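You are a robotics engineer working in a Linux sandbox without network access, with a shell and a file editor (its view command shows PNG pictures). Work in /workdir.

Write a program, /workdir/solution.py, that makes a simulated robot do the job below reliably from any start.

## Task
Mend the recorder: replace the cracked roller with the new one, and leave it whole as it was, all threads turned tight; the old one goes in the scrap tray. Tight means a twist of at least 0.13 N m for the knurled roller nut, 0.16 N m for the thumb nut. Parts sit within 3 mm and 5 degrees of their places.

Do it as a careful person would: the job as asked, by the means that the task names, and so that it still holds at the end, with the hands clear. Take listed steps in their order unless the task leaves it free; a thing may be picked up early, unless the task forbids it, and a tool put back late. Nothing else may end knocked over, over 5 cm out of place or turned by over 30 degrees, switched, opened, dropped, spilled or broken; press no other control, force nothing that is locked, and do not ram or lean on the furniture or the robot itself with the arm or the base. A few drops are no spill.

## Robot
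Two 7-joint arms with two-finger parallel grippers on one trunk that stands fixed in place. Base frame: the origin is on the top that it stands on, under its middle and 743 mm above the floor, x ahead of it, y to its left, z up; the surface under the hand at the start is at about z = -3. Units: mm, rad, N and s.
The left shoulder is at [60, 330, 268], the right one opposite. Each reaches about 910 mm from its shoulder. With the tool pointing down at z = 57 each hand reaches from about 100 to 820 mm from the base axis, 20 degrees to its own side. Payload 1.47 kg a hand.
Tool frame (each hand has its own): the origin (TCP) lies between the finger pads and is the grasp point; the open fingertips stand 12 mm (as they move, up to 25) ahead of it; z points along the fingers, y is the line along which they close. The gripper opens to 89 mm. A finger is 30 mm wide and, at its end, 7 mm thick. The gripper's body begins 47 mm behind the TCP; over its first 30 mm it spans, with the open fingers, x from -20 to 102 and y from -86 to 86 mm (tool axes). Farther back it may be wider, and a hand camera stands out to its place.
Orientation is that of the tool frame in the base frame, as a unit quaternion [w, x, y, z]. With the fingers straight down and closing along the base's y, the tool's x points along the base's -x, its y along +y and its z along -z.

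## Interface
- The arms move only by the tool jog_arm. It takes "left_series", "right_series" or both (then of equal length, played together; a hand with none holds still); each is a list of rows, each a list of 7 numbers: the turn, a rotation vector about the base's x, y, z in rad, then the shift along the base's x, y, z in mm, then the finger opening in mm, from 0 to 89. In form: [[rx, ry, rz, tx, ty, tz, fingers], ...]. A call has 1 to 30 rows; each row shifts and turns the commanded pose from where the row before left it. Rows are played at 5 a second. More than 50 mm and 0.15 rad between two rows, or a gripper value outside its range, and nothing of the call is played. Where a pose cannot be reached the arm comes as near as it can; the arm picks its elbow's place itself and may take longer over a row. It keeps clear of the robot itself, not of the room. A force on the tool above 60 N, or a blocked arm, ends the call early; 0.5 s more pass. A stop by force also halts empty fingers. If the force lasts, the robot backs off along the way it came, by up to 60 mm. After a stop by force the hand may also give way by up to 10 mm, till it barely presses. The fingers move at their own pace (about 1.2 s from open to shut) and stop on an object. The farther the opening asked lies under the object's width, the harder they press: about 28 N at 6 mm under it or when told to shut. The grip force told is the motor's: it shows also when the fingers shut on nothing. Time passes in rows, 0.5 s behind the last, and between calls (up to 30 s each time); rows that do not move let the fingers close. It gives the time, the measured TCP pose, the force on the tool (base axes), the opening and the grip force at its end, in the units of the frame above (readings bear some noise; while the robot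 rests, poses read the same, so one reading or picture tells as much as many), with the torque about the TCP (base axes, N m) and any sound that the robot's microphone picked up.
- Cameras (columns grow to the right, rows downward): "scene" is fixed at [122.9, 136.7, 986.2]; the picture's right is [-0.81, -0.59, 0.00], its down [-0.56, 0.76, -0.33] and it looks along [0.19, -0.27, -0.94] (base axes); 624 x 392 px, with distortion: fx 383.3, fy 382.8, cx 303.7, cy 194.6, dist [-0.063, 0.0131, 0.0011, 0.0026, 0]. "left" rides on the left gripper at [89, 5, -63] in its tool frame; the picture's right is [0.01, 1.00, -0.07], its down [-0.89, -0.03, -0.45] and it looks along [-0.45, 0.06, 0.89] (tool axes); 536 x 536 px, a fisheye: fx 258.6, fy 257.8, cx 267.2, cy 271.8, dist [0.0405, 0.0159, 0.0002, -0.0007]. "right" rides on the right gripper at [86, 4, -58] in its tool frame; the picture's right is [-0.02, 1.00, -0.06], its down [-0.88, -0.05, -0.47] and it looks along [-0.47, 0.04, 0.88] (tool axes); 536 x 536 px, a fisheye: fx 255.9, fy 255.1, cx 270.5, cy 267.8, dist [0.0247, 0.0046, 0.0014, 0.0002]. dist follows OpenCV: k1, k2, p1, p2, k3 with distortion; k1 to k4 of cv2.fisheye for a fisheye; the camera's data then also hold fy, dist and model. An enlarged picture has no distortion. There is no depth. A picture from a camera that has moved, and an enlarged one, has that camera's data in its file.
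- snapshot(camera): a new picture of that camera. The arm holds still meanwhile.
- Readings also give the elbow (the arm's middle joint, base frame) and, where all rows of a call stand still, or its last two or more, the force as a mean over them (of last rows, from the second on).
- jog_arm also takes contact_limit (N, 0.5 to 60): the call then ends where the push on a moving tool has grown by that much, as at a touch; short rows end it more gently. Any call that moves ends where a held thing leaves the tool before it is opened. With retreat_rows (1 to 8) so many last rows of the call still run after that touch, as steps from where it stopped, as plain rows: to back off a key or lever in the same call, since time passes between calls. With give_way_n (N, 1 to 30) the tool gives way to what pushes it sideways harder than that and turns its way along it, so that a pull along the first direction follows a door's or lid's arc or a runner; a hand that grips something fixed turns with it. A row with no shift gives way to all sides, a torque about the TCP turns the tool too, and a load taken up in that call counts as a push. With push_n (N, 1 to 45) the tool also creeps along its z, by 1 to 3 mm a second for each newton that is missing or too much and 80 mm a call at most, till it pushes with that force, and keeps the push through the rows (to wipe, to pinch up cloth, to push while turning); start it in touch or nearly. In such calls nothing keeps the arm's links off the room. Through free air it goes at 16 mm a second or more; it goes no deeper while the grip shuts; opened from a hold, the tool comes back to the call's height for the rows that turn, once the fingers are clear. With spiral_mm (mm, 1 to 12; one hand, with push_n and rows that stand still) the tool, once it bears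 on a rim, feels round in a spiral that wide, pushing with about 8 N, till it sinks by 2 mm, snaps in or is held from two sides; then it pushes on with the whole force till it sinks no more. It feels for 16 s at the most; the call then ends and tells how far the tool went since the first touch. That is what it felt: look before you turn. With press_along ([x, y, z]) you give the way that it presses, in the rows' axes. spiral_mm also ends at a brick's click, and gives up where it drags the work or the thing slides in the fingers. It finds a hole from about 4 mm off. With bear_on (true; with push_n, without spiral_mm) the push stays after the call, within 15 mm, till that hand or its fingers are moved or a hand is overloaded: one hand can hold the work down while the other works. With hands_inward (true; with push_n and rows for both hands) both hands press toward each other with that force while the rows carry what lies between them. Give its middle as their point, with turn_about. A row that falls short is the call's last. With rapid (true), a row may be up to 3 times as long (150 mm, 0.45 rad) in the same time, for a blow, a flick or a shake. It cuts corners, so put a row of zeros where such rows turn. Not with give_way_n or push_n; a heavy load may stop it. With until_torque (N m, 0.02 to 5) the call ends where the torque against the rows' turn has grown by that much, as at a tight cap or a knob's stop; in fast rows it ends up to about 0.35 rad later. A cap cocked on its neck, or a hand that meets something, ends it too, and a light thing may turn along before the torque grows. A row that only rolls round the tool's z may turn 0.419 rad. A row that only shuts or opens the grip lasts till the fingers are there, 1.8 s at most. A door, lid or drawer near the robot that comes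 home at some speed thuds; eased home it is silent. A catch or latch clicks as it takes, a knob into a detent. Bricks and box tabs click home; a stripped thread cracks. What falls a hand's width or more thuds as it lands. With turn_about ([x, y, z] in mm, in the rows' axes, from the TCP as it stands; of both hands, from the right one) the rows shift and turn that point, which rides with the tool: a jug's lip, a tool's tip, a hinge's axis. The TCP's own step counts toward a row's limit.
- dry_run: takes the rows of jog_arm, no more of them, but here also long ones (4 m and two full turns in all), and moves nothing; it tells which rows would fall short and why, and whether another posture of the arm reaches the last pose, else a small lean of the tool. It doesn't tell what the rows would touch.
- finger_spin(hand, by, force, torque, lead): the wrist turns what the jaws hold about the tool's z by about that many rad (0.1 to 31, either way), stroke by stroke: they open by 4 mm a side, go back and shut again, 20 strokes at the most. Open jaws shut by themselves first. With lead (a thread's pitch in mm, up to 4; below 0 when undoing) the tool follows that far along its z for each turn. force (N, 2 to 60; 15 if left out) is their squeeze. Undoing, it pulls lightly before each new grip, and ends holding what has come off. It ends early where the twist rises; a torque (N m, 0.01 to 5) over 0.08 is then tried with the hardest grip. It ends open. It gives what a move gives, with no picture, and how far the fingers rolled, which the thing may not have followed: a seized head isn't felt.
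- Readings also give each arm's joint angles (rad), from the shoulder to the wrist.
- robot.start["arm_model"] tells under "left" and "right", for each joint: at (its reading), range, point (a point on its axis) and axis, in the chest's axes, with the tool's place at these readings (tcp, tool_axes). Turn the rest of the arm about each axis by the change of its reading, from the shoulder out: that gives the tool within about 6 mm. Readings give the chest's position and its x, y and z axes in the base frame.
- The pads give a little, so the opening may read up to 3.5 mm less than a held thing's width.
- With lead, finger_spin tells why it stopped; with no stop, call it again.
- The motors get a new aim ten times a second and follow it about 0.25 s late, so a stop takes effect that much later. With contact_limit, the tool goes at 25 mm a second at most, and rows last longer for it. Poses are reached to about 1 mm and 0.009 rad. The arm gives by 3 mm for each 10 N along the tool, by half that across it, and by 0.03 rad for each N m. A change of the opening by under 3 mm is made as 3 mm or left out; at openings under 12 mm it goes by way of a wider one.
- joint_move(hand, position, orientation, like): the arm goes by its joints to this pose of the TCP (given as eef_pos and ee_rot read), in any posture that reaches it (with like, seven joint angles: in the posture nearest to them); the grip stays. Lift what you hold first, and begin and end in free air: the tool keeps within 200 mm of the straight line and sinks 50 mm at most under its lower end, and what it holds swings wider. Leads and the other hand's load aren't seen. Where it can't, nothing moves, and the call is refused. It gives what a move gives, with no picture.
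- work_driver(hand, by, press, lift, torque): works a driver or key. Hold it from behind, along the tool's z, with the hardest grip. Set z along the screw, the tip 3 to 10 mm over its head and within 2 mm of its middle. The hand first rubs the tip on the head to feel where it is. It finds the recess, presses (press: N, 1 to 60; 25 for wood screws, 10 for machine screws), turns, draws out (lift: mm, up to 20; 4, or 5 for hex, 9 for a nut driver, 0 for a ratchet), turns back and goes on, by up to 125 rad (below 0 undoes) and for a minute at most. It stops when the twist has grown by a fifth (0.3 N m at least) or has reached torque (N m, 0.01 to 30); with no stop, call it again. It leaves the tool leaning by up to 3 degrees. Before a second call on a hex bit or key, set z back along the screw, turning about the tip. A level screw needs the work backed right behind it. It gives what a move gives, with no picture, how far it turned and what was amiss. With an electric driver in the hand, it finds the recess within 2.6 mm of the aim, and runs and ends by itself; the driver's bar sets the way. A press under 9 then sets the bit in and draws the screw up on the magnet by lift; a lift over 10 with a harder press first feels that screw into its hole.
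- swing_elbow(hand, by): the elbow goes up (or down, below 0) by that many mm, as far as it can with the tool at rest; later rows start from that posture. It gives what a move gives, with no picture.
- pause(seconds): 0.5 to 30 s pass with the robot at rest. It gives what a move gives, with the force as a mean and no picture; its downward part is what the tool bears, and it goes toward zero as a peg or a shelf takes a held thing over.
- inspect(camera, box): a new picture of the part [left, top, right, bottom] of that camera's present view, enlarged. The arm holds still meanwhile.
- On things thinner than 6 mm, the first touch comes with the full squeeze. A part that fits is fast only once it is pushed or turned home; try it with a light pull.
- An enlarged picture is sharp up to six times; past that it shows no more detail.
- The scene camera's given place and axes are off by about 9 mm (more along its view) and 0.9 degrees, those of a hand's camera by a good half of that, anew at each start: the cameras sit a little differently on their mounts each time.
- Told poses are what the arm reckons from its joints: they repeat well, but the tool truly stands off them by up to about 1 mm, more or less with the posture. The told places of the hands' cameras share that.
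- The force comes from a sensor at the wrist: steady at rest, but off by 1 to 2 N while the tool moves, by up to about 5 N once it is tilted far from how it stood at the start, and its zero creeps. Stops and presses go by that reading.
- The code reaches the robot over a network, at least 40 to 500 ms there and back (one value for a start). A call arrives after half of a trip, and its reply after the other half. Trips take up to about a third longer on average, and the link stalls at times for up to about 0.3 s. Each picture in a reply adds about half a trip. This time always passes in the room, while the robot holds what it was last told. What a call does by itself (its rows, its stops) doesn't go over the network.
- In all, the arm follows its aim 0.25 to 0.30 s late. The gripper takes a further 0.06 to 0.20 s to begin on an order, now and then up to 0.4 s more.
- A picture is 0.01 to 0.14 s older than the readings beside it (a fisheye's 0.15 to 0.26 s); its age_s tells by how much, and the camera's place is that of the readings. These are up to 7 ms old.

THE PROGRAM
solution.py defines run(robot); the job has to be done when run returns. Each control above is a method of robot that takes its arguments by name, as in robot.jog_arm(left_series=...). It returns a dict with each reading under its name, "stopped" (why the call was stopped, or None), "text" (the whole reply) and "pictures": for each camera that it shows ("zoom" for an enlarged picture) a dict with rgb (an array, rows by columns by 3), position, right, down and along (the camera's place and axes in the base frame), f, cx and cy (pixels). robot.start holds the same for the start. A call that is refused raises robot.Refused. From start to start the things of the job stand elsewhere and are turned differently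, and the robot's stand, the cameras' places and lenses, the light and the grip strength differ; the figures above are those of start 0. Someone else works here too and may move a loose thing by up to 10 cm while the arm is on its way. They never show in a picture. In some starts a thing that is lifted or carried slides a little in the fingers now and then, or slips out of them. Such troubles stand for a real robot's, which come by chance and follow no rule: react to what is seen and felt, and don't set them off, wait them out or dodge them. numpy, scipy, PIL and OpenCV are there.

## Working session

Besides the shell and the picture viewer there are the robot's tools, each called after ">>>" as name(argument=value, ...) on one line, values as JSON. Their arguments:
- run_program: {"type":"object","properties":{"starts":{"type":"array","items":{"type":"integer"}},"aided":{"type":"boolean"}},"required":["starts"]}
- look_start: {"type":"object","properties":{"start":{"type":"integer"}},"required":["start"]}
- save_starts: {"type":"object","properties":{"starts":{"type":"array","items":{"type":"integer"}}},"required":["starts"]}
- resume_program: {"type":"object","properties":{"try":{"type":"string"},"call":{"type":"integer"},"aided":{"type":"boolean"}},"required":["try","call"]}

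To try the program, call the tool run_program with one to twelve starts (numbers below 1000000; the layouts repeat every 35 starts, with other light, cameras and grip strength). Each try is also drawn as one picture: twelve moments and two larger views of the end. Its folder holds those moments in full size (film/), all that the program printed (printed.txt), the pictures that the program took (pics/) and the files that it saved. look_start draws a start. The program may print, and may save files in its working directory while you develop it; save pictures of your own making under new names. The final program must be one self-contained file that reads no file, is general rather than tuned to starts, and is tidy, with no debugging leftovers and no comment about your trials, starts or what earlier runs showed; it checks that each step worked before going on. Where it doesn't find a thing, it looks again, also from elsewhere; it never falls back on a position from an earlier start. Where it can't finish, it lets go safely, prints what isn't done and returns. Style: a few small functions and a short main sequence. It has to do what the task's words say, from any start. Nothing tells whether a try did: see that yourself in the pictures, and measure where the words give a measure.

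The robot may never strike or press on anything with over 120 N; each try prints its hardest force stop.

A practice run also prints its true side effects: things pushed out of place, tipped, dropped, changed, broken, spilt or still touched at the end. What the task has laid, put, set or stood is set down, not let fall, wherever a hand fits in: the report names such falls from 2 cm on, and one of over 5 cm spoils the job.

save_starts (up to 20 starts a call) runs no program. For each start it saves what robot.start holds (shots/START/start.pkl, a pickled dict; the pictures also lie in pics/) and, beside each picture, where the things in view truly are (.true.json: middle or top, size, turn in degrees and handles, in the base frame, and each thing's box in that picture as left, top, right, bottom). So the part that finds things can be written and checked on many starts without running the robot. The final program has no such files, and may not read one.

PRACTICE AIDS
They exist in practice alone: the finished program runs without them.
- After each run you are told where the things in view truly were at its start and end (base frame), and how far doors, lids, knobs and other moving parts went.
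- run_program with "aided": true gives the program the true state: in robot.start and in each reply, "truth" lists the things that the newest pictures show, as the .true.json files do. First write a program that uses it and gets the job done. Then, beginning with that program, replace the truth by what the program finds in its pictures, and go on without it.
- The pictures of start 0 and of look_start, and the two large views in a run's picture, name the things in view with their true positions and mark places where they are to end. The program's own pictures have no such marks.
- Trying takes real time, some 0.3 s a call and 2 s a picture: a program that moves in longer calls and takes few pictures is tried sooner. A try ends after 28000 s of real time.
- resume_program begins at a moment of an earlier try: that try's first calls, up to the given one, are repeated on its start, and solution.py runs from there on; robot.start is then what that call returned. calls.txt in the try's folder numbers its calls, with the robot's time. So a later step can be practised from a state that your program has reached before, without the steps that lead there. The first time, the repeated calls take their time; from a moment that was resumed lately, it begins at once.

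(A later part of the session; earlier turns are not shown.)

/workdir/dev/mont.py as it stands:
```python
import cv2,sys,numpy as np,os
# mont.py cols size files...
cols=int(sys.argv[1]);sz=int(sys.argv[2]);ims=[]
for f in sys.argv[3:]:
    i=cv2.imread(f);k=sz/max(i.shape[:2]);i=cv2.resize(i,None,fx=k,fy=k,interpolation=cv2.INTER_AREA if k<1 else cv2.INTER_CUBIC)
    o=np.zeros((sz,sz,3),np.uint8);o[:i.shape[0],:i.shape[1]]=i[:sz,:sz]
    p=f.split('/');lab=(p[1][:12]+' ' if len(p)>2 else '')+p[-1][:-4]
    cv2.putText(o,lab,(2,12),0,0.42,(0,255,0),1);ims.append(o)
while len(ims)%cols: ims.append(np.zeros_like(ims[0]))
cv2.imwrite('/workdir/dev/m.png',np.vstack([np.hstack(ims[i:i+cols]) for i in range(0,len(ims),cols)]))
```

View /workdir/dev/m.png

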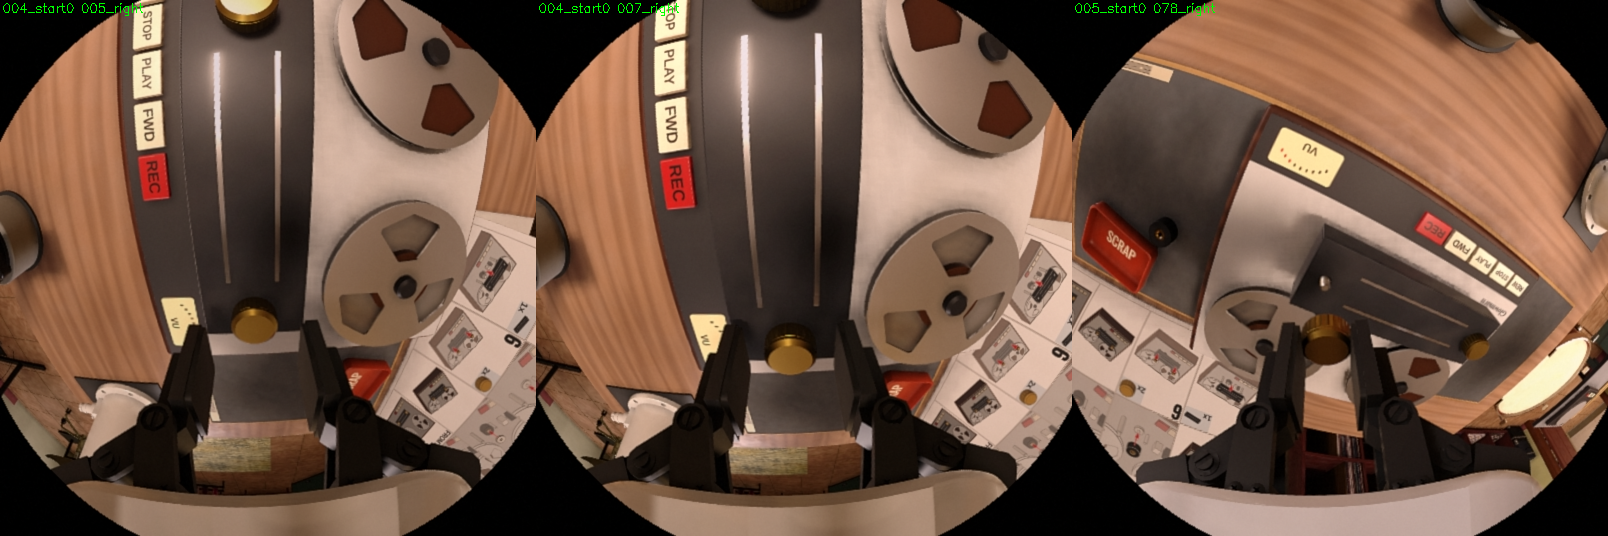

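```bash
cd /workdir; cat > dev/lib0.py <<'E'
import numpy as np, cv2, pickle, time
from scipy.spatial.transform import Rotation as Rot
def tip_ahead(op):
    return 12+np.sqrt(55**2-(op/2-9.035)**2)-42.039
def down(yaw):
    return Rot.from_euler('z',yaw)*Rot.from_quat([0,1,0,0])
class Hand:
    def __init__(s,robot,side):
        s.robot=robot;s.side=side;s.r=robot.start
        if side+'_eef_pos' not in s.r: s.r=robot.pause(seconds=0.5)
        s.cmd=min(89,s.opening) if s.r[side+'_grip_force']<5 else 0
        s.aim=s.pos;s.aimrot=s.rot
    def g(s,k): return s.r[s.side+'_'+k]
    pos=property(lambda s:np.array(s.g('eef_pos')))
    rot=property(lambda s:Rot.from_quat(np.roll(s.g('ee_rot'),-1)))
    opening=property(lambda s:s.g('opening'))
    force=property(lambda s:np.array(s.g('wrist_force')))
    j7=property(lambda s:s.g('joint angles')[6])
    @property
    def yaw(s):
        x=s.rot.apply([-1,0,0]);a=np.arctan2(x[1],x[0])
        g=-2.3-s.j7 if s.side=='right' else 0
        return g+(a-g+np.pi)%(2*np.pi)-np.pi
    def log(s,tag=''):
        r=s.r
        extra=[l for l in r['text'].split('\n') if not l.startswith(('t:','left_','right_','chest','right joints','left joints'))]
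        print(tag,'t',r['t'],'p',s.pos,'aim',(s.aim-s.pos).round(1),'yaw %.1f'%np.degrees(s.yaw),'z',s.rot.apply([0,0,1])[:2].round(3),'op',s.opening,s.g('grip_force'),'F',s.force,'M',s.g('moment'),'j7',s.j7,r['stopped'] or '',extra or '')
    def jog(s,rows,**k):
        s.r=s.robot.jog_arm(**{s.side+'_series':[[float(x) for x in r] for r in rows]},**k);s.cmd=rows[-1][6]
        for r in rows:
            s.aim=s.aim+r[3:6];s.aimrot=Rot.from_rotvec(r[:3])*s.aimrot
        if s.r['stopped'] or 'push_n' in k or 'give_way_n' in k or np.linalg.norm(s.aim-s.pos)>4: s.aim=s.pos;s.aimrot=s.rot
        elif np.linalg.norm(s.force)<1.5:
            s.aim+=0.3*(s.pos-s.aim);s.aimrot=Rot.from_rotvec(0.3*(s.rot*s.aimrot.inv()).as_rotvec())*s.aimrot
        return s.r
    def go(s,p,yaw=None,op=None,step=45,hold=0,rot=None,**k):
        op=s.cmd if op is None else op
        if yaw is not None and abs(yaw-s.yaw)>1.0: s.roll(s.yaw-yaw,op)
        d=np.array(p,float)-s.aim
        if rot is None: rot=down(s.yaw if yaw is None else yaw)
        rv=(rot*s.aimrot.inv()).as_rotvec()
        n=int(max(1,np.ceil(np.linalg.norm(d)/step),np.ceil(np.linalg.norm(rv)/0.14)))
        return s.jog([[*(rv/n),*(d/n),op]]*n+[[0]*6+[op]]*hold,**k)
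    def z(s,z,**k): return s.go([*s.aim[:2],z],**k)
    def roll(s,by,op,lead=0,rate=0.41,**k):
        n=int(np.ceil(abs(by)/rate));ax=s.aimrot.apply([0,0,1])
        s.jog([[*(ax*by/n),0,0,-lead*by/n/6.283,op]]*n,**k)
    def grip(s,op): return s.jog([[0]*6+[op]])
    def spin(s,**k):
        s.r=s.robot.finger_spin(hand=s.side,**k);s.aim=s.pos;s.aimrot=s.rot;s.cmd=s.opening;return s.r
    def zoom(s,p,half):
        q=s.rot.inv().apply(np.array(p)-s.pos)-s.cam[0];q=s.cam[1]@q
        th=np.arctan2(np.hypot(*q[:2]),q[2]);uv=np.array(s.cam[3:5])+s.cam[2]*th*q[:2]/np.hypot(*q[:2])
        h=max(40,half/np.linalg.norm(q)*s.cam[2])
        return s.robot.inspect(camera=s.side,box=[int(np.clip(v,0,535)) for v in (*(uv-h),*(uv+h))])
    def snap(s):
        r=s.robot.snapshot(camera=s.side);p=r['pictures'][s.side];R=s.rot.inv()
        s.cam=(R.apply(p['position']-s.pos),R.apply([p['right'],p['down'],p['along']]),p['f'],p['cx'],p['cy']);return r
def truth(r,names=None):
    for t in r.get('truth',[]):
        if t['name'] not in('leaflet','recorder work board','scrap tray') and 'size' in t and (names is None or any(n in t['name'] for n in names)): print('     ',*[v for k,v in t.items() if k!='box'])
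def get(r,name): return [t for t in r['truth'] if name in t['name'] and 'centre' in t]
def undo(H,op):
    for i in range(14):
        H.grip(0)
        H.roll(-2.85-H.j7,0,1)
        if i>5:
            H.jog([[0,0,0,0,0,2,0]]);H.log('pull')
            if H.force[2]>-1.5: break
            H.jog([[0,0,0,0,0,-2,0]])
        H.grip(op)
        H.roll(2.85-H.j7,op)
E
cat dev/lib0.py > solution.py; cat >> solution.py <<'E'
def run(robot):
    H=Hand(robot,'right');a=np.radians(-2)
    H.go([270,-220,200],a-np.pi/2);H.log('over')
    H.z(45);H.z(30,contact_limit=3,step=2);H.log('set')
    H.jog([[0]*6+[0]]*2);H.log('rest')
    H.grip(34);H.log('open')
    H.z(200)
    truth(H.snap())
    H.go([313.8,106.6,180],-5.0,34);H.log('nut2')
    H.roll(2.85-H.j7,34)
    H.z(151.5,contact_limit=5)
    undo(H,32)
    H.z(200)
    H.go([270,-270,200],a-np.pi/2);H.log('over')
    H.z(45);H.z(30,contact_limit=3,step=2);H.log('set')
    H.grip(34);H.log('open')
    H.z(200)
    H.go([311,34,180],a-np.pi/2,70)
    H.snap();H.zoom([314,107,124],25);H.zoom([308,-38,124],25)
    H.z(124+22-18,contact_limit=5);H.grip(0);H.log('cover')
    H.snap()
    H.z(160,contact_limit=10);H.log('up');H.z(200)
    H.snap()
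    H.go([330,320,200],a-np.pi/2);H.log('over')
    H.z(55);H.z(30,contact_limit=3,step=2);H.log('set')
    H.grip(70);H.log('open')
    H.z(200)
    H.go([311,-40,200],a-np.pi/2,89)
    r=H.snap();truth(r)
    H.zoom([311,30,100],90)
    H.zoom([311,0,110],30)
    H.go([340,0,200],a,89)
    r=H.snap()
    H.zoom([311,30,100],90)
    H.zoom([311,0,110],30)
    robot.pause(seconds=0.5)
E
```

```text
(no output)
```

>>> resume_program(try="005_start0", call=60, aided=true)

```text
start 0: the program crashed; ended at 216 s after 59 calls; force stops 1, the hardest at 72 N; side effects: reeler was pushed out of place; reeler cover is still touched; reeler thumb0 was turned back after it was tightened; picture: runs/006_start0/film.png
truly, at the start (base frame, mm): new roller middle [386.0, -210.0, 17.0], turned -66.0 degrees; head cover middle [311.0, 34.0, 110.0], turned -92.0 degrees; thumb nut middle [314.0, 107.0, 131.0], turned -92.0 degrees; thumb nut middle [308.0, -38.0, 131.0], turned -92.0 degrees; scrap tray top [435.0, -278.0, 12.0], turned 72.0 degrees; scrap tray middle [435.0, -278.0, 19.0], turned 72.0 degrees; recorder middle [364.0, 32.0, 70.0], turned -92.0 degrees; leaflet middle [622.0, -229.0, 130.0], turned -92.0 degrees; recorder work board middle [368.0, 32.0, 3.0], turned -92.0 degrees
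truly, at the end (base frame, mm): new roller middle [387.0, -198.0, 17.0], turned -66.0 degrees; nylon washer middle [274.0, 288.0, 99.0], turned -126.0 degrees; head cover middle [335.0, 299.0, 118.0], turned -91.0 degrees; knurled roller nut middle [274.0, 288.0, 108.0], turned -126.0 degrees; thumb nut middle [335.0, 371.0, 137.0], turned -91.0 degrees; thumb nut middle [272.0, -206.0, 15.0], turned 149.0 degrees; cracked roller middle [275.0, 288.0, 88.0], turned -126.0 degrees; scrap tray top [435.0, -267.0, 12.0], turned 72.0 degrees; recorder middle [335.0, 281.0, 70.0], turned -126.0 degrees; recorder work board middle [371.0, 44.0, 3.0], turned -93.0 degrees; snare drum second tension screw middle [363.0, 595.0, -39.0], turned to -0.0 degrees (shut 0.0, open 360.0); snare drum third tension screw middle [561.0, 587.0, -39.0], turned to -0.0 degrees (shut 0.0, open 360.0)
truly, parts that move: snare drum second tension screw turns from 0 (shut) to 360 (open) degrees: -0 at the start, -0 to -0 on the way, -0 at the end; snare drum third tension screw turns from 0 (shut) to 360 (open) degrees: -0 at the start, -0 to -0 on the way, -0 at the end
 the commanded pose now lies on the row's line, as far along as the tool got"]
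open t 199.8 p [ 269.8 -269.2   33.9] aim [ 0.2 -0.1 -0.2] yaw -91.9 z [-0.    -0.003] op 33.6 0.1 F [-0.8 -0.2  1.5] M [0.1, 0.05, 0.03] j7 -0.962  
cover t 208.4 p [311.4  33.4 129. ] aim [-0.   0.3 -0.5] yaw -91.9 z [0.001 0.004] op 54.5 27.3 F [ 0.1 -0.4  0.2] M [0.05, 0.04, 0.01] j7 -0.604  
up t 210.0 p [311.   33.7 135.6] aim [0. 0. 0.] yaw -92.1 z [-0.    -0.006] op 54.5 26.7 F [-0.1 -0.2 -0.3] M [0.0, 0.06, 0.03] j7 -0.592 stopped in row 1 (right hand): the force on the tool changed by as much as was asked; the commanded pose now lies on the row's line, as far along as the tool got ["stopped in row 1 (right hand): the force on the tool changed by as much as was asked; the commanded pose now lies on the row's line, as far along as the tool got"]
over t 214.8 p [332.4 300.3 156. ] aim [0. 0. 0.] yaw -92.7 z [-0.019 -0.09 ] op 54.5 27.0 F [  3.1   7.1 -18.6] M [-0.05, 0.04, -0.14] j7 -0.435 stopped in row 8 (right hand): the arm was blocked; the commanded pose is now the measured one ['right hand out of reach, approached as far as the arm can: row 8 (row 8: the arm is stretched; short by 8.0 mm and 0.0 rad)', 'stops so far: 2', 'stopped in row 8 (right hand): the arm was blocked; the commanded pose is now the measured one']
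Traceback (most recent call last):
  File "solution.py", line 97, in run
    H.z(55);H.z(30,contact_limit=3,step=2);H.log('set')
            ~~~^^^^^^^^^^^^^^^^^^^^^^^^^^^
  File "solution.py", line 44, in z
    def z(s,z,**k): return s.go([*s.aim[:2],z],**k)
                           ~~~~^^^^^^^^^^^^^^^^^^^^
  File "solution.py", line 43, in go
    return s.jog([[*(rv/n),*(d/n),op]]*n+[[0]*6+[op]]*hold,**k)
           ~~~~~^^^^^^^^^^^^^^^^^^^^^^^^^^^^^^^^^^^^^^^^^^^^^^^
  File "solution.py", line 29, in jog
    s.r=s.robot.jog_arm(**{s.side+'_series':[[float(x) for x in r] for r in rows]},**k);s.cmd=rows[-1][6]
        ~~~~~~~~~~~~~~~^^^^^^^^^^^^^^^^^^^^^^^^^^^^^^^^^^^^^^^^^^^^^^^^^^^^^^^^^^^^^^^^
Refused: the rows must be a list of 1 to 30 entries
```

```bash
cd /workdir; cut -c1-330 runs/006_start0/printed.txt | head -30; cat runs/006_start0/calls.txt | tail -62 | tr '\n' ';'
```

```text
over t 109.3 p [ 270.3 -219.9  199.4] aim [-0.2 -0.1  0.4] yaw -92.1 z [ 0.003 -0.   ] op 22.8 27.7 F [ 0.2 -0.2 -0.4] M [0.03, 0.03, 0.0] j7 -0.895  
set t 112.3 p [ 270.7 -220.    40.4] aim [0. 0. 0.] yaw -92.1 z [ 0.003 -0.   ] op 22.8 27.6 F [0.4 0.1 0.1] M [-0.01, 0.05, 0.0] j7 -0.895 stopped in row 5 (right hand): the force on the tool changed by as much as was asked; the commanded pose now lies on the row's line, as far along as the tool got ["stopped in row 5 (right ha
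rest t 113.3 p [ 270.8 -219.9   40.3] aim [-0.1 -0.1  0.1] yaw -92.1 z [0.004 0.001] op 22.8 27.9 F [0.4 0.  0.3] M [0.02, 0.05, 0.0] j7 -0.895  
open t 114.6 p [ 270.7 -220.    40.2] aim [0.  0.  0.1] yaw -92.1 z [ 0.003 -0.   ] op 33.6 0.0 F [ 0.2 -0.4  0. ] M [0.05, 0.02, 0.01] j7 -0.895  
      new roller [386.0, -210.0, 17.0] [32.0, 32.0, 17.0] -66.0 0 [8.0, 25.0]
      head cover [311.0, 34.0, 110.0] [173.0, 54.0, 27.0] -92.0 0 [97.0, 124.0]
      thumb nut [314.0, 107.0, 131.0] [23.0, 23.0, 13.0] -92.0 0 [124.0, 137.0]
      thumb nut [272.0, -218.0, 15.0] [23.0, 23.0, 13.0] 149.0 0 [8.0, 21.0]
      recorder [363.0, 32.0, 70.0] [327.0, 276.0, 124.0] -92.0 0 [8.0, 132.0]
nut2 t 121.6 p [314.3 106.  179.8] aim [-0.4  0.4  0.1] yaw -286.3 z [0.004 0.001] op 33.6 0.0 F [ 0.  -0.1  0. ] M [0.01, 0.0, 0.01] j7 2.519  
pull t 188.2 p [313.4 106.6 161.5] aim [ 0.4 -0.6  0.5] yaw 18.3 z [-0.001  0.008] op 22.8 27.9 F [ 0.1  4.  -1. ] M [0.02, 0.07, 0.02] j7 -2.512  
over t 194.2 p [ 270.4 -269.2  201. ] aim [-0.3 -0.6 -0.7] yaw -91.9 z [-0.001 -0.001] op 0.0 21.4 F [ 0.2 -0.3  0.2] M [0.05, 0.03, 0.0] j7 -0.637  
set t 198.4 p [ 270.  -269.3   33.7] aim [0. 0. 0.] yaw -91.9 z [-0.    -0.003] op 0.0 21.1 F [ 0.4 -0.3  0.4] M [0.06, 0.03, 0.0] j7 -0.96 stopped in row 8 (right hand): the force on the tool changed by as much as was asked; the commanded pose now lies on the row's line, as far along as the tool got ["stopped in row 8 (right ha
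open t 199.8 p [ 269.8 -269.2   33.9] aim [ 0.2 -0.1 -0.2] yaw -91.9 z [-0.    -0.003] op 33.6 0.1 F [-0.8 -0.2  1.5] M [0.1, 0.05, 0.03] j7 -0.962  
cover t 208.4 p [311.4  33.4 129. ] aim [-0.   0.3 -0.5] yaw -91.9 z [0.001 0.004] op 54.5 27.3 F [ 0.1 -0.4  0.2] M [0.05, 0.04, 0.01] j7 -0.604  
up t 210.0 p [311.   33.7 135.6] aim [0. 0. 0.] yaw -92.1 z [-0.    -0.006] op 54.5 26.7 F [-0.1 -0.2 -0.3] M [0.0, 0.06, 0.03] j7 -0.592 stopped in row 1 (right hand): the force on the tool changed by as much as was asked; the commanded pose now lies on the row's line, as far along as the tool got ["stopped in row 1 (right hand
over t 214.8 p [332.4 300.3 156. ] aim [0. 0. 0.] yaw -92.7 z [-0.019 -0.09 ] op 54.5 27.0 F [  3.1   7.1 -18.6] M [-0.05, 0.04, -0.14] j7 -0.435 stopped in row 8 (right hand): the arm was blocked; the commanded pose is now the measured one ['right hand out of reach, approached as far as the arm can: row 8 (row 8: the arm is str
Traceback (most recent call last):
  File "solution.py", line 97, in run
    H.z(55);H.z(30,contact_limit=3,step=2);H.log('set')
            ~~~^^^^^^^^^^^^^^^^^^^^^^^^^^^
  File "solution.py", line 44, in z
    def z(s,z,**k): return s.go([*s.aim[:2],z],**k)
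                           ~~~~^^^^^^^^^^^^^^^^^^^^
  File "solution.py", line 43, in go
    return s.jog([[*(rv/n),*(d/n),op]]*n+[[0]*6+[op]]*hold,**k)
57 99.2 s jog_arm;58 102.6 s jog_arm;59 103.4 s jog_arm;60 105.7 s jog_arm;61 107.5 s jog_arm;62 109.3 s jog_arm;63 110.7 s jog_arm;64 112.3 s jog_arm;65 113.3 s jog_arm;66 114.6 s jog_arm;67 116.0 s jog_arm;68 116.1 s snapshot;69 118.6 s jog_arm;70 121.6 s jog_arm;71 122.6 s jog_arm;72 125.2 s jog_arm;73 126.4 s jog_arm;74 129.8 s jog_arm;75 130.9 s jog_arm;76 135.1 s jog_arm;77 136.6 s jog_arm;78 139.8 s jog_arm;79 141.0 s jog_arm;80 144.3 s jog_arm;81 145.5 s jog_arm;82 149.1 s jog_arm;83 150.4 s jog_arm;84 153.8 s jog_arm;85 155.2 s jog_arm;86 158.9 s jog_arm;87 160.1 s jog_arm;88 163.5 s jog_arm;89 165.0 s jog_arm;90 168.6 s jog_arm;91 169.6 s jog_arm;92 173.1 s jog_arm;93 174.3 s jog_arm;94 177.7 s jog_arm;95 179.0 s jog_arm;96 182.5 s jog_arm;97 184.0 s jog_arm;98 187.4 s jog_arm;99 188.2 s jog_arm;100 189.2 s jog_arm;101 191.0 s jog_arm;102 194.2 s jog_arm;103 196.2 s jog_arm;104 198.4 s jog_arm;105 199.8 s jog_arm;106 201.3 s jog_arm;107 203.3 s jog_arm;108 203.4 s snapshot;109 203.6 s inspect;110 203.7 s inspect;111 206.5 s jog_arm;112 208.4 s jog_arm;113 208.5 s snapshot;114 210.0 s jog_arm;115 211.6 s jog_arm;116 211.7 s snapshot;117 214.8 s jog_arm;118 216.4 s jog_arm;
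```

```bash
cd /workdir; python3 - <<'E'
s=open('dev/lib0.py').read()
s=s[:s.index('def undo')]+'''def undo(H,op,first=6):
    for i in range(14):
        H.grip(0)
        H.roll(-2.85-H.j7,0,1)
        if i>=first:
            H.log('undone')
            H.jog([[0,0,0,0,0,2,0]]*4,contact_limit=4);H.log('pull')
            if not H.r['stopped']: break
        H.grip(op)
        H.roll(2.85-H.j7,op)
'''
s=s.replace("r['stopped'] or '',extra or '')","[e[:150] for e in extra] or '')")
open('dev/lib0.py','w').write(s)
E
cat dev/lib0.py > solution.py; cat >> solution.py <<'E'
def run(robot):
    H=Hand(robot,'right');a=np.radians(-2)
    H.grip(32);H.roll(2.85-H.j7,32);H.go([313.6,106.5,159])
    undo(H,32,0)
    H.z(200)
    H.snap();H.zoom(H.pos-[0,0,22],20)
    H.go([270,-270,200],a-1.5*np.pi);H.log('over')
    H.z(45);H.z(30,contact_limit=3,step=2);H.log('set')
    H.grip(34);H.log('open')
    H.z(200)
    H.go([311,34,180],a-np.pi*1.5,70)
    H.snap();H.zoom([314,107,124],25);H.zoom([308,-38,124],25)
    H.z(124+22-18,contact_limit=5);H.grip(0);H.log('cover')
    H.snap()
    H.z(160,contact_limit=10);H.log('up')
    if H.r['stopped']: return
    H.z(200)
    H.snap()
    H.go([200,-200,200],a-np.pi*1.5);H.log('over')
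    H.z(55);H.z(20,contact_limit=3,step=2);H.log('set')
    H.grip(70);H.log('open')
    H.z(200)
    H.go([311,60,200],a-np.pi*1.5,89)
    r=H.snap();truth(r)
    H.zoom([311,30,100],90)
    H.zoom([300,0,100],30)
    H.go([340,0,200],a,89)
    r=H.snap()
    H.zoom([311,30,100],90)
    H.zoom([300,0,100],30)
    H.go([280,0,170],a,89)
    r=H.snap()
    H.zoom([311,30,100],90)
    H.zoom([300,0,100],30)
    robot.pause(seconds=0.5)
E
```

```text
(no output)
```

>>> resume_program(try="006_start0", call=99, aided=true)

```text
start 0: the program crashed; ended at 232 s after 28 calls; force stops 0; side effects: reeler cover is still touched; picture: runs/007_start0/film.png
truly, at the start (base frame, mm): new roller middle [386.0, -210.0, 17.0], turned -66.0 degrees; head cover middle [311.0, 34.0, 110.0], turned -92.0 degrees; thumb nut middle [314.0, 107.0, 131.0], turned -92.0 degrees; thumb nut middle [308.0, -38.0, 131.0], turned -92.0 degrees; scrap tray top [435.0, -278.0, 12.0], turned 72.0 degrees; scrap tray middle [435.0, -278.0, 19.0], turned 72.0 degrees; recorder middle [364.0, 32.0, 70.0], turned -92.0 degrees; leaflet middle [622.0, -229.0, 130.0], turned -92.0 degrees; recorder work board middle [368.0, 32.0, 3.0], turned -92.0 degrees
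truly, at the end (base frame, mm): new roller middle [386.0, -210.0, 17.0], turned -66.0 degrees; nylon washer middle [310.0, 4.0, 99.0], turned -92.0 degrees; head cover middle [202.0, -199.0, 77.0], turned -92.0 degrees; knurled roller nut middle [310.0, 4.0, 108.0], turned -92.0 degrees; thumb nut middle [269.0, -269.0, 15.0], turned -76.0 degrees; thumb nut middle [272.0, -218.0, 15.0], turned 149.0 degrees; cracked roller middle [310.0, 4.0, 88.0], turned -92.0 degrees; scrap tray top [435.0, -278.0, 12.0], turned 72.0 degrees; scrap tray middle [435.0, -278.0, 19.0], turned 72.0 degrees; recorder middle [363.0, 32.0, 70.0], turned -92.0 degrees; recorder work board middle [368.0, 32.0, 3.0], turned -92.0 degrees; leaflet middle [622.0, -229.0, 130.0], turned -92.0 degrees; snare drum second tension screw middle [363.0, 595.0, -39.0], turned to -0.0 degrees (shut 0.0, open 360.0)
truly, parts that move: snare drum second tension screw turns from 0 (shut) to 360 (open) degrees: -0 at the start, -0 to -0 on the way, -0 at the end
undone t 199.0 p [313.5 106.4 161.8] aim [ 0.2 -0.1 -1.5] yaw 19.3 z [-0.002  0.002] op 22.8 27.9 F [-1.2  1.3  0.4] M [0.09, 0.08, 0.01] j7 -2.532 
pull t 200.5 p [313.9 105.8 169.3] aim [-0.1  0.3 -0.7] yaw 19.1 z [0. 0.] op 22.8 27.9 F [ 0.1 -0.2 -0.7] M [0.03, 0.01, 0.0] j7 -2.522 
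over t 208.2 p [ 270.4 -269.5  201.6] aim [-0.3 -0.3 -1.1] yaw -272.1 z [-0.    -0.003] op 22.8 27.8 F [ 0.5 -0.3 -0.1] M [0.03, 0.08, 0.0] j7 2.655 
set t 212.8 p [ 269.7 -269.6   38.1] aim [0. 0. 0.] yaw -271.9 z [ 0.001 -0.004] op 22.8 27.6 F [ 0.6 -0.1  0.2] M [0.0, 0.07, 0.0] j7 2.183 ["stopped in row 5 (right hand): the force on the tool changed by as much as was asked; the commanded pose now lies on the row's line, as far along as t"]
open t 214.0 p [ 269.8 -269.6   38. ] aim [-0.1  0.   0.1] yaw -271.9 z [ 0.001 -0.004] op 34.0 0.1 F [ 0.6 -0.1  0.3] M [0.0, 0.09, 0.0] j7 2.203 
cover t 224.2 p [310.7  34.5 128.7] aim [ 0.3 -0.5 -0.4] yaw -271.9 z [-0.001  0.004] op 54.5 27.6 F [ 0.3 -0.5  0.4] M [0.05, 0.04, 0.0] j7 2.543 
up t 226.2 p [310.8  33.8 159.8] aim [0.1 0.2 0.1] yaw -271.9 z [-0.003 -0.006] op 54.5 27.0 F [ 0.3 -0.5 -0.3] M [0.06, 0.04, 0.01] j7 2.574 
over t 230.0 p [ 200.9 -200.   200.9] aim [-0.6 -0.  -0.6] yaw -271.9 z [0.001 0.001] op 54.5 27.3 F [ 0.5 -0.1  0. ] M [0.01, 0.05, 0.0] j7 2.742 
Traceback (most recent call last):
  File "solution.py", line 92, in run
    H.z(55);H.z(20,contact_limit=3,step=2);H.log('set')
            ~~~^^^^^^^^^^^^^^^^^^^^^^^^^^^
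  File "solution.py", line 44, in z
    def z(s,z,**k): return s.go([*s.aim[:2],z],**k)
                           ~~~~^^^^^^^^^^^^^^^^^^^^
  File "solution.py", line 43, in go
    return s.jog([[*(rv/n),*(d/n),op]]*n+[[0]*6+[op]]*hold,**k)
           ~~~~~^^^^^^^^^^^^^^^^^^^^^^^^^^^^^^^^^^^^^^^^^^^^^^^
  File "solution.py", line 29, in jog
    s.r=s.robot.jog_arm(**{s.side+'_series':[[float(x) for x in r] for r in rows]},**k);s.cmd=rows[-1][6]
        ~~~~~~~~~~~~~~~^^^^^^^^^^^^^^^^^^^^^^^^^^^^^^^^^^^^^^^^^^^^^^^^^^^^^^^^^^^^^^^^
Refused: the rows must be a list of 1 to 30 entries
```

```bash
cd /workdir; tail -3 runs/007_start0/calls.txt; sed -i 's/n=int(max(1,np.ceil(np.linalg.norm(d)\/step),np.ceil(np.linalg.norm(rv)\/0.14)))/n=int(max(1,min(28,np.ceil(np.linalg.norm(d)\/step)),np.ceil(np.linalg.norm(rv)\/0.14)))/' dev/lib0.py
cat dev/lib0.py > solution.py; cat >> solution.py <<'E'
def run(robot):
    H=Hand(robot,'right');a=np.radians(-2)
    print(H.r['text'])
    H.z(150)
    H.go([260,-365,150],a-np.pi*1.5);H.log('over')
    H.go([300,-345,150],a-np.pi);H.log('over')
    H.z(55);H.log();H.z(20,contact_limit=3,step=2);H.log('set')
    H.grip(70);H.log('open')
    H.z(200)
    H.go([311,60,200],a-np.pi*1.5,89)
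    r=H.snap();truth(r)
    H.zoom([311,30,100],90)
    H.zoom([310,4,100],30)
    H.go([390,4,200],a,89)
    r=H.snap()
    H.zoom([311,30,100],90)
    H.zoom([310,4,100],30)
    H.go([290,4,160],a,89)
    r=H.snap()
    H.zoom([311,30,100],90)
    H.zoom([310,4,100],30)
    robot.pause(seconds=0.5)
E
```

```text
124 227.3 s snapshot
125 230.0 s jog_arm
126 231.7 s jog_arm
```

>>> resume_program(try="007_start0", call=126, aided=true)

```text
start 0: the program ran to its end; ended at 256 s after 23 calls; force stops 0; side effects: none; picture: runs/008_start0/film.png
truly, at the start (base frame, mm): new roller middle [386.0, -210.0, 17.0], turned -66.0 degrees; head cover middle [311.0, 34.0, 110.0], turned -92.0 degrees; thumb nut middle [314.0, 107.0, 131.0], turned -92.0 degrees; thumb nut middle [308.0, -38.0, 131.0], turned -92.0 degrees; scrap tray top [435.0, -278.0, 12.0], turned 72.0 degrees; scrap tray middle [435.0, -278.0, 19.0], turned 72.0 degrees; recorder middle [364.0, 32.0, 70.0], turned -92.0 degrees; leaflet middle [622.0, -229.0, 130.0], turned -92.0 degrees; recorder work board middle [368.0, 32.0, 3.0], turned -92.0 degrees
truly, at the end (base frame, mm): new roller middle [386.0, -210.0, 17.0], turned -66.0 degrees; nylon washer middle [310.0, 4.0, 99.0], turned -92.0 degrees; head cover middle [297.0, -345.0, 22.0], turned -2.0 degrees; knurled roller nut middle [310.0, 4.0, 108.0], turned -92.0 degrees; thumb nut middle [269.0, -269.0, 15.0], turned -76.0 degrees; thumb nut middle [272.0, -218.0, 15.0], turned 149.0 degrees; cracked roller middle [310.0, 4.0, 88.0], turned -92.0 degrees; scrap tray top [435.0, -277.0, 12.0], turned 72.0 degrees; recorder middle [363.0, 32.0, 70.0], turned -92.0 degrees; recorder work board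 middle [368.0, 32.0, 3.0], turned -92.0 degrees; scrap tray middle [435.0, -277.0, 19.0], turned 72.0 degrees; leaflet middle [622.0, -229.0, 130.0], turned -92.0 degrees; snare drum second tension screw middle [363.0, 595.0, -39.0], turned to -0.0 degrees (shut 0.0, open 360.0)
truly, parts that move: snare drum second tension screw turns from 0 (shut) to 360 (open) degrees: -0 at the start, -0 to -0 on the way, -0 at the end
t: 231.7
left_eef_pos: [330.6, 450.0, 380.1]
left_ee_rot: [0.0, 0.0, 1.0, -0.001]
left_wrist_force: [-0.2, -0.1, -0.1]
left_moment: [0.02, -0.03, 0.0]
left_opening: 88.8
left_grip_force: 0.1
left_joint angles: [0.841, -0.937, -0.665, 2.091, -0.539, 1.829, -2.889]
left_elbow: [-57.0, 509.1, 474.9]
right_eef_pos: [202.4, -198.4, 93.4]
right_ee_rot: [0.011, -0.695, 0.719, 0.004]
right_wrist_force: [-0.3, -0.7, 6.4]
right_moment: [0.59, -0.11, 0.05]
right_opening: 54.5
right_grip_force: 27.0
right_joint angles: [-2.129, 0.997, 2.723, 3.149, -0.419, 0.965, 2.621]
right_elbow: [-38.2, -528.0, 467.9]
right hand out of reach, approached as far as the arm can: row 4 (row 4: the arm would meet the robot's body; short by 35.0 mm and 0.0 rad)
right joints allow a turn about the tool's z of: [0.524, 0.0]
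chest position: [0.2, -0.2, 268.0]
chest axes: [[1.0, 0.0, 0.0], [0.0, 1.0, 0.0], [0.0, 0.0, 1.0]]
over t 234.2 p [ 259.8 -365.   150. ] aim [0.1 0.  0. ] yaw -272.3 z [ 0.001 -0.004] op 54.5 26.9 F [0.5 0.2 0.3] M [-0.04, 0.06, 0.0] j7 2.11 
over t 237.2 p [ 300.5 -344.7  149.5] aim [-0.4 -0.2  0.3] yaw -181.9 z [ 0.002 -0.002] op 54.5 26.9 F [ 0.5 -0.3 -0.2] M [0.03, 0.07, 0.0] j7 0.859 
 t 238.5 p [ 299.5 -344.6   54.7] aim [ 0.5 -0.2  0.2] yaw -181.9 z [ 0.004 -0.004] op 54.5 26.9 F [ 0.2 -0.5 -0.1] M [0.05, 0.03, 0.01] j7 0.874 
set t 240.2 p [ 300.  -344.4   48.1] aim [0. 0. 0.] yaw -181.9 z [ 0.004 -0.004] op 54.5 27.2 F [ 0.1 -0.2  0.4] M [0.03, 0.01, 0.0] j7 0.88 ["stopped in row 6 (right hand): the force on the tool changed by as much as was asked; the commanded pose now lies on the row's line, as far along as t"]
open t 241.4 p [ 300.  -344.4   48.1] aim [0. 0. 0.] yaw -181.9 z [ 0.004 -0.004] op 69.7 0.0 F [ 0.2 -0.4  0.4] M [0.05, 0.03, 0.0] j7 0.88 
      new roller [386.0, -210.0, 17.0] [32.0, 32.0, 17.0] -66.0 0 [8.0, 25.0]
      nylon washer [310.0, 4.0, 99.0] [27.0, 27.0, 5.0] -92.0 0 [97.0, 102.0]
      head cover [297.0, -345.0, 22.0] [173.0, 54.0, 27.0] -2.0 0 [8.0, 35.0]
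      knurled roller nut [310.0, 4.0, 108.0] [19.0, 19.0, 11.0] -92.0 0 [102.0, 113.0]
      thumb nut [272.0, -218.0, 15.0] [23.0, 23.0, 13.0] 149.0 0 [8.0, 21.0]
      cracked roller [310.0, 4.0, 88.0] [32.0, 32.0, 17.0] -92.0 0 [80.0, 97.0]
      recorder [363.0, 32.0, 70.0] [327.0, 276.0, 124.0] -92.0 0 [8.0, 132.0]
```

```bash
cd /workdir; ls runs/007_start0/pics runs/008_start0/pics | grep png | tr '\n' ' '; python3 dev/mont.py 4 400 $(ls runs/007_start0/pics/*.png | grep -v 000_ ) $(ls runs/008_start0/pics/*.png | grep -v 000_)
```

```text
138_right.png 139_zoom.png 148_right.png 149_zoom.png 150_zoom.png 154_right.png 157_right.png 173_right.png 174_zoom.png 175_zoom.png 179_right.png 180_zoom.png 181_zoom.png 183_right.png 184_zoom.png 185_zoom.png 
```

View /workdir/dev/m.png

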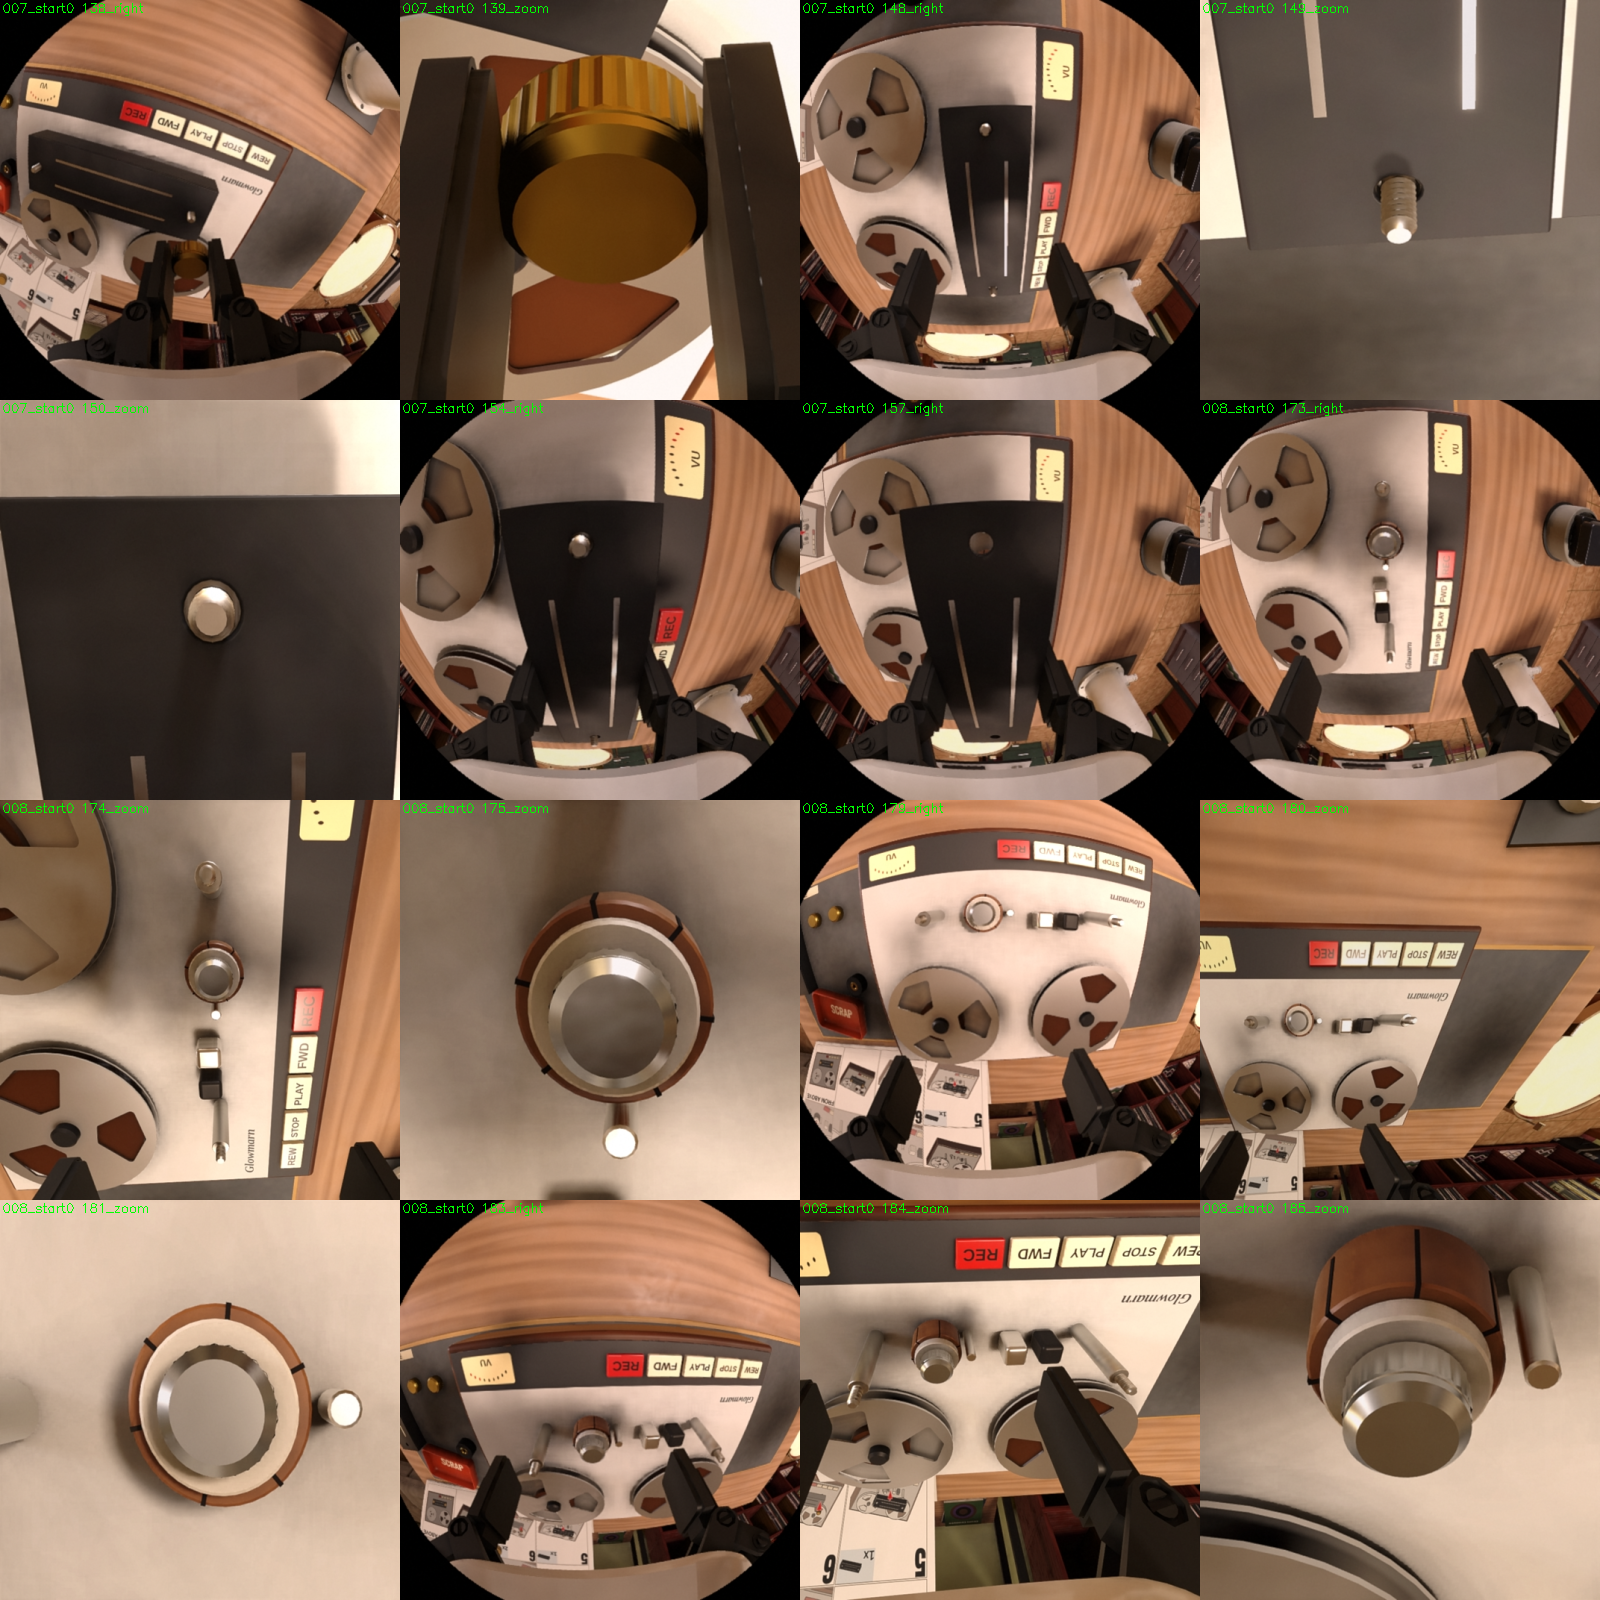

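```bash
cd /workdir; tail -1 runs/008_start0/calls.txt; cat dev/lib0.py > solution.py; cat >> solution.py <<'E'
def run(robot):
    H=Hand(robot,'right');a=np.radians(-2);Y=a-1.5*np.pi
    S=[309.7,4.2]
    def views(z):
        H.go([*S,165],Y);truth(H.snap(),['roller','washer']);H.zoom([*S,z],20)
    H.go([*S,175],op=28);H.roll(2.85-H.j7,28)
    H.z(140);H.z(102+2.5+25.3,contact_limit=4);H.log('at nut')
    undo(H,28,3)
    views(102);H.zoom(H.pos-[0,0,22],20)
    H.go([300,-90,165],Y);H.z(115);H.z(95,contact_limit=3,step=2);H.log('set nut');H.grip(38);H.z(165);H.snap();H.zoom([300,-90,80],20)
    H.go([*S,165],Y);H.z(135);H.z(115,contact_limit=3,step=1);H.log('touch beside washer')
    H.z(97+1+25.3);H.grip(0);H.log('washer')
    H.z(145,contact_limit=5);H.log('up')
    views(97);H.zoom(H.pos-[0,0,22],20)
    H.go([315,155,165],Y);H.z(115);H.z(95,contact_limit=3,step=2);H.log('set washer');H.grip(42);H.z(165);H.snap();H.zoom([315,155,78],20)
    H.go([*S,165],Y);H.z(135);H.z(84+25,contact_limit=3);H.grip(0);H.log('roller')
    H.z(150,contact_limit=25);H.log('up')
    views(95);H.zoom(H.pos-[0,0,22],20)
    H.go([435,-278,165],Y);H.z(60);H.z(30,contact_limit=3,step=2);H.log('set old');H.grip(42);H.z(165);H.snap()
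    H.go([386,-210,165],Y);H.z(70);H.snap();H.zoom([386,-210,20],20);H.z(8+4+25,contact_limit=3);H.grip(0);H.log('new')
    H.z(165)
    views(95);H.zoom(H.pos-[0,0,22],20)
    robot.pause(seconds=0.5)
E
```

```text
149 255.8 s pause
```

>>> resume_program(try="008_start0", call=149, aided=true)

```text
start 0: the program ran to its end; ended at 412 s after 100 calls; force stops 0; side effects: none; picture: runs/009_start0/film.png
truly, at the start (base frame, mm): new roller middle [386.0, -210.0, 17.0], turned -66.0 degrees; head cover middle [311.0, 34.0, 110.0], turned -92.0 degrees; thumb nut middle [314.0, 107.0, 131.0], turned -92.0 degrees; thumb nut middle [308.0, -38.0, 131.0], turned -92.0 degrees; scrap tray top [435.0, -278.0, 12.0], turned 72.0 degrees; scrap tray middle [435.0, -278.0, 19.0], turned 72.0 degrees; recorder middle [364.0, 32.0, 70.0], turned -92.0 degrees; leaflet middle [622.0, -229.0, 130.0], turned -92.0 degrees; recorder work board middle [368.0, 32.0, 3.0], turned -92.0 degrees
truly, at the end (base frame, mm): new roller middle [386.0, -210.0, 17.0], turned -66.0 degrees; nylon washer middle [315.0, 155.0, 77.0], turned -93.0 degrees; head cover middle [297.0, -345.0, 22.0], turned -2.0 degrees; knurled roller nut middle [300.0, -90.0, 80.0], turned -13.0 degrees; thumb nut middle [269.0, -269.0, 15.0], turned -76.0 degrees; thumb nut middle [272.0, -218.0, 15.0], turned 149.0 degrees; cracked roller middle [435.0, -277.0, 21.0], turned -93.0 degrees; scrap tray top [435.0, -278.0, 12.0], turned 71.0 degrees; recorder middle [363.0, 32.0, 70.0], turned -92.0 degrees; recorder work board middle [368.0, 32.0, 3.0], turned -92.0 degrees; scrap tray middle [435.0, -278.0, 19.0], turned 71.0 degrees; leaflet middle [622.0, -229.0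, 130.0], turned -92.0 degrees; snare drum second tension screw middle [363.0, 595.0, -39.0], turned to -0.0 degrees (shut 0.0, open 360.0)
truly, parts that move: snare drum second tension screw turns from 0 (shut) to 360 (open) degrees: -0 at the start, -0 to -0 on the way, -0 at the end
e, as far along as "]
touch beside washer t 368.6 p [309.6   3.3 114.9] aim [-0.   0.2  0.1] yaw -271.9 z [-0.004 -0.001] op 38.0 0.0 F [ 0.2 -0.2  0.4] M [0.02, 0.04, 0.01] j7 2.532 
washer t 370.9 p [310.2   3.6 123.8] aim [-0.2 -0.1 -0.2] yaw -271.9 z [-0.004 -0.001] op 27.1 27.7 F [ 0.2 -0.6  0. ] M [0.06, 0.08, -0.01] j7 2.56 
up t 372.4 p [309.8   4.4 145.2] aim [ 0.1 -0.6 -0.1] yaw -271.9 z [-0.003  0.   ] op 27.1 28.2 F [ 0.3 -0.2  0.2] M [0.03, 0.04, 0.01] j7 2.611 
      new roller [386.0, -210.0, 17.0] [32.0, 32.0, 17.0] -66.0 0 [8.0, 25.0]
      nylon washer [310.0, 5.0, 141.0] [27.0, 27.0, 5.0] -92.0 1 [138.0, 144.0]
      knurled roller nut [300.0, -90.0, 80.0] [19.0, 19.0, 11.0] -13.0 0 [75.0, 86.0]
      cracked roller [309.0, 4.0, 88.0] [32.0, 32.0, 17.0] -92.0 0 [80.0, 97.0]
set washer t 378.6 p [315.1 155.4 102.5] aim [0. 0. 0.] yaw -272.2 z [-0.003  0.003] op 27.1 27.9 F [ 0.4 -0.3  0.6] M [0.04, 0.05, 0.01] j7 2.403 ["stopped in row 9 (right hand): the force on the tool changed by as much as was asked; the commanded pose now lies on the row's line, as far along as t"]
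roller t 387.1 p [309.6   3.1 108.8] aim [0.1 0.3 0.1] yaw -272.1 z [ 0.001 -0.001] op 32.0 28.3 F [-0.9 -0.3  0.3] M [0.01, 0.09, 0.0] j7 2.519 
up t 389.4 p [309.5   4.3 149.5] aim [ 0.2 -0.6  0.3] yaw -272.1 z [ 0.001 -0.001] op 32.0 28.1 F [ 0.5 -0.4 -0.5] M [0.04, 0.08, 0.01] j7 2.639 
      new roller [386.0, -210.0, 17.0] [32.0, 32.0, 17.0] -66.0 0 [8.0, 25.0]
      nylon washer [315.0, 155.0, 77.0] [27.0, 27.0, 5.0] -93.0 0 [75.0, 80.0]
      knurled roller nut [300.0, -90.0, 80.0] [19.0, 19.0, 11.0] -13.0 0 [75.0, 86.0]
      cracked roller [310.0, 6.0, 145.0] [32.0, 32.0, 17.0] -92.0 0 [136.0, 153.0]
set old t 397.8 p [ 434.5 -277.5   40.3] aim [0. 0. 0.] yaw -272.1 z [ 0.003 -0.   ] op 32.0 27.6 F [ 0.7 -0.3  0.9] M [0.06, 0.07, 0.02] j7 2.306 ["stopped in row 12 (right hand): the force on the tool changed by as much as was asked; the commanded pose now lies on the row's line, as far along as "]
new t 406.6 p [ 386.5 -210.2   54.6] aim [-0.2 -0.1 -0.4] yaw -271.9 z [-0.001 -0.001] op 0.0 22.8 F [ 0.2 -0.3  0.2] M [0.05, 0.03, 0.01] j7 2.34 
      new roller [386.0, -210.0, 17.0] [32.0, 32.0, 17.0] -66.0 0 [8.0, 25.0]
      nylon washer [315.0, 155.0, 77.0] [27.0, 27.0, 5.0] -93.0 0 [75.0, 80.0]
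      knurled roller nut [300.0, -90.0, 80.0] [19.0, 19.0, 11.0] -13.0 0 [75.0, 86.0]
      cracked roller [435.0, -277.0, 21.0] [32.0, 32.0, 17.0] -93.0 0 [12.0, 29.0]
```

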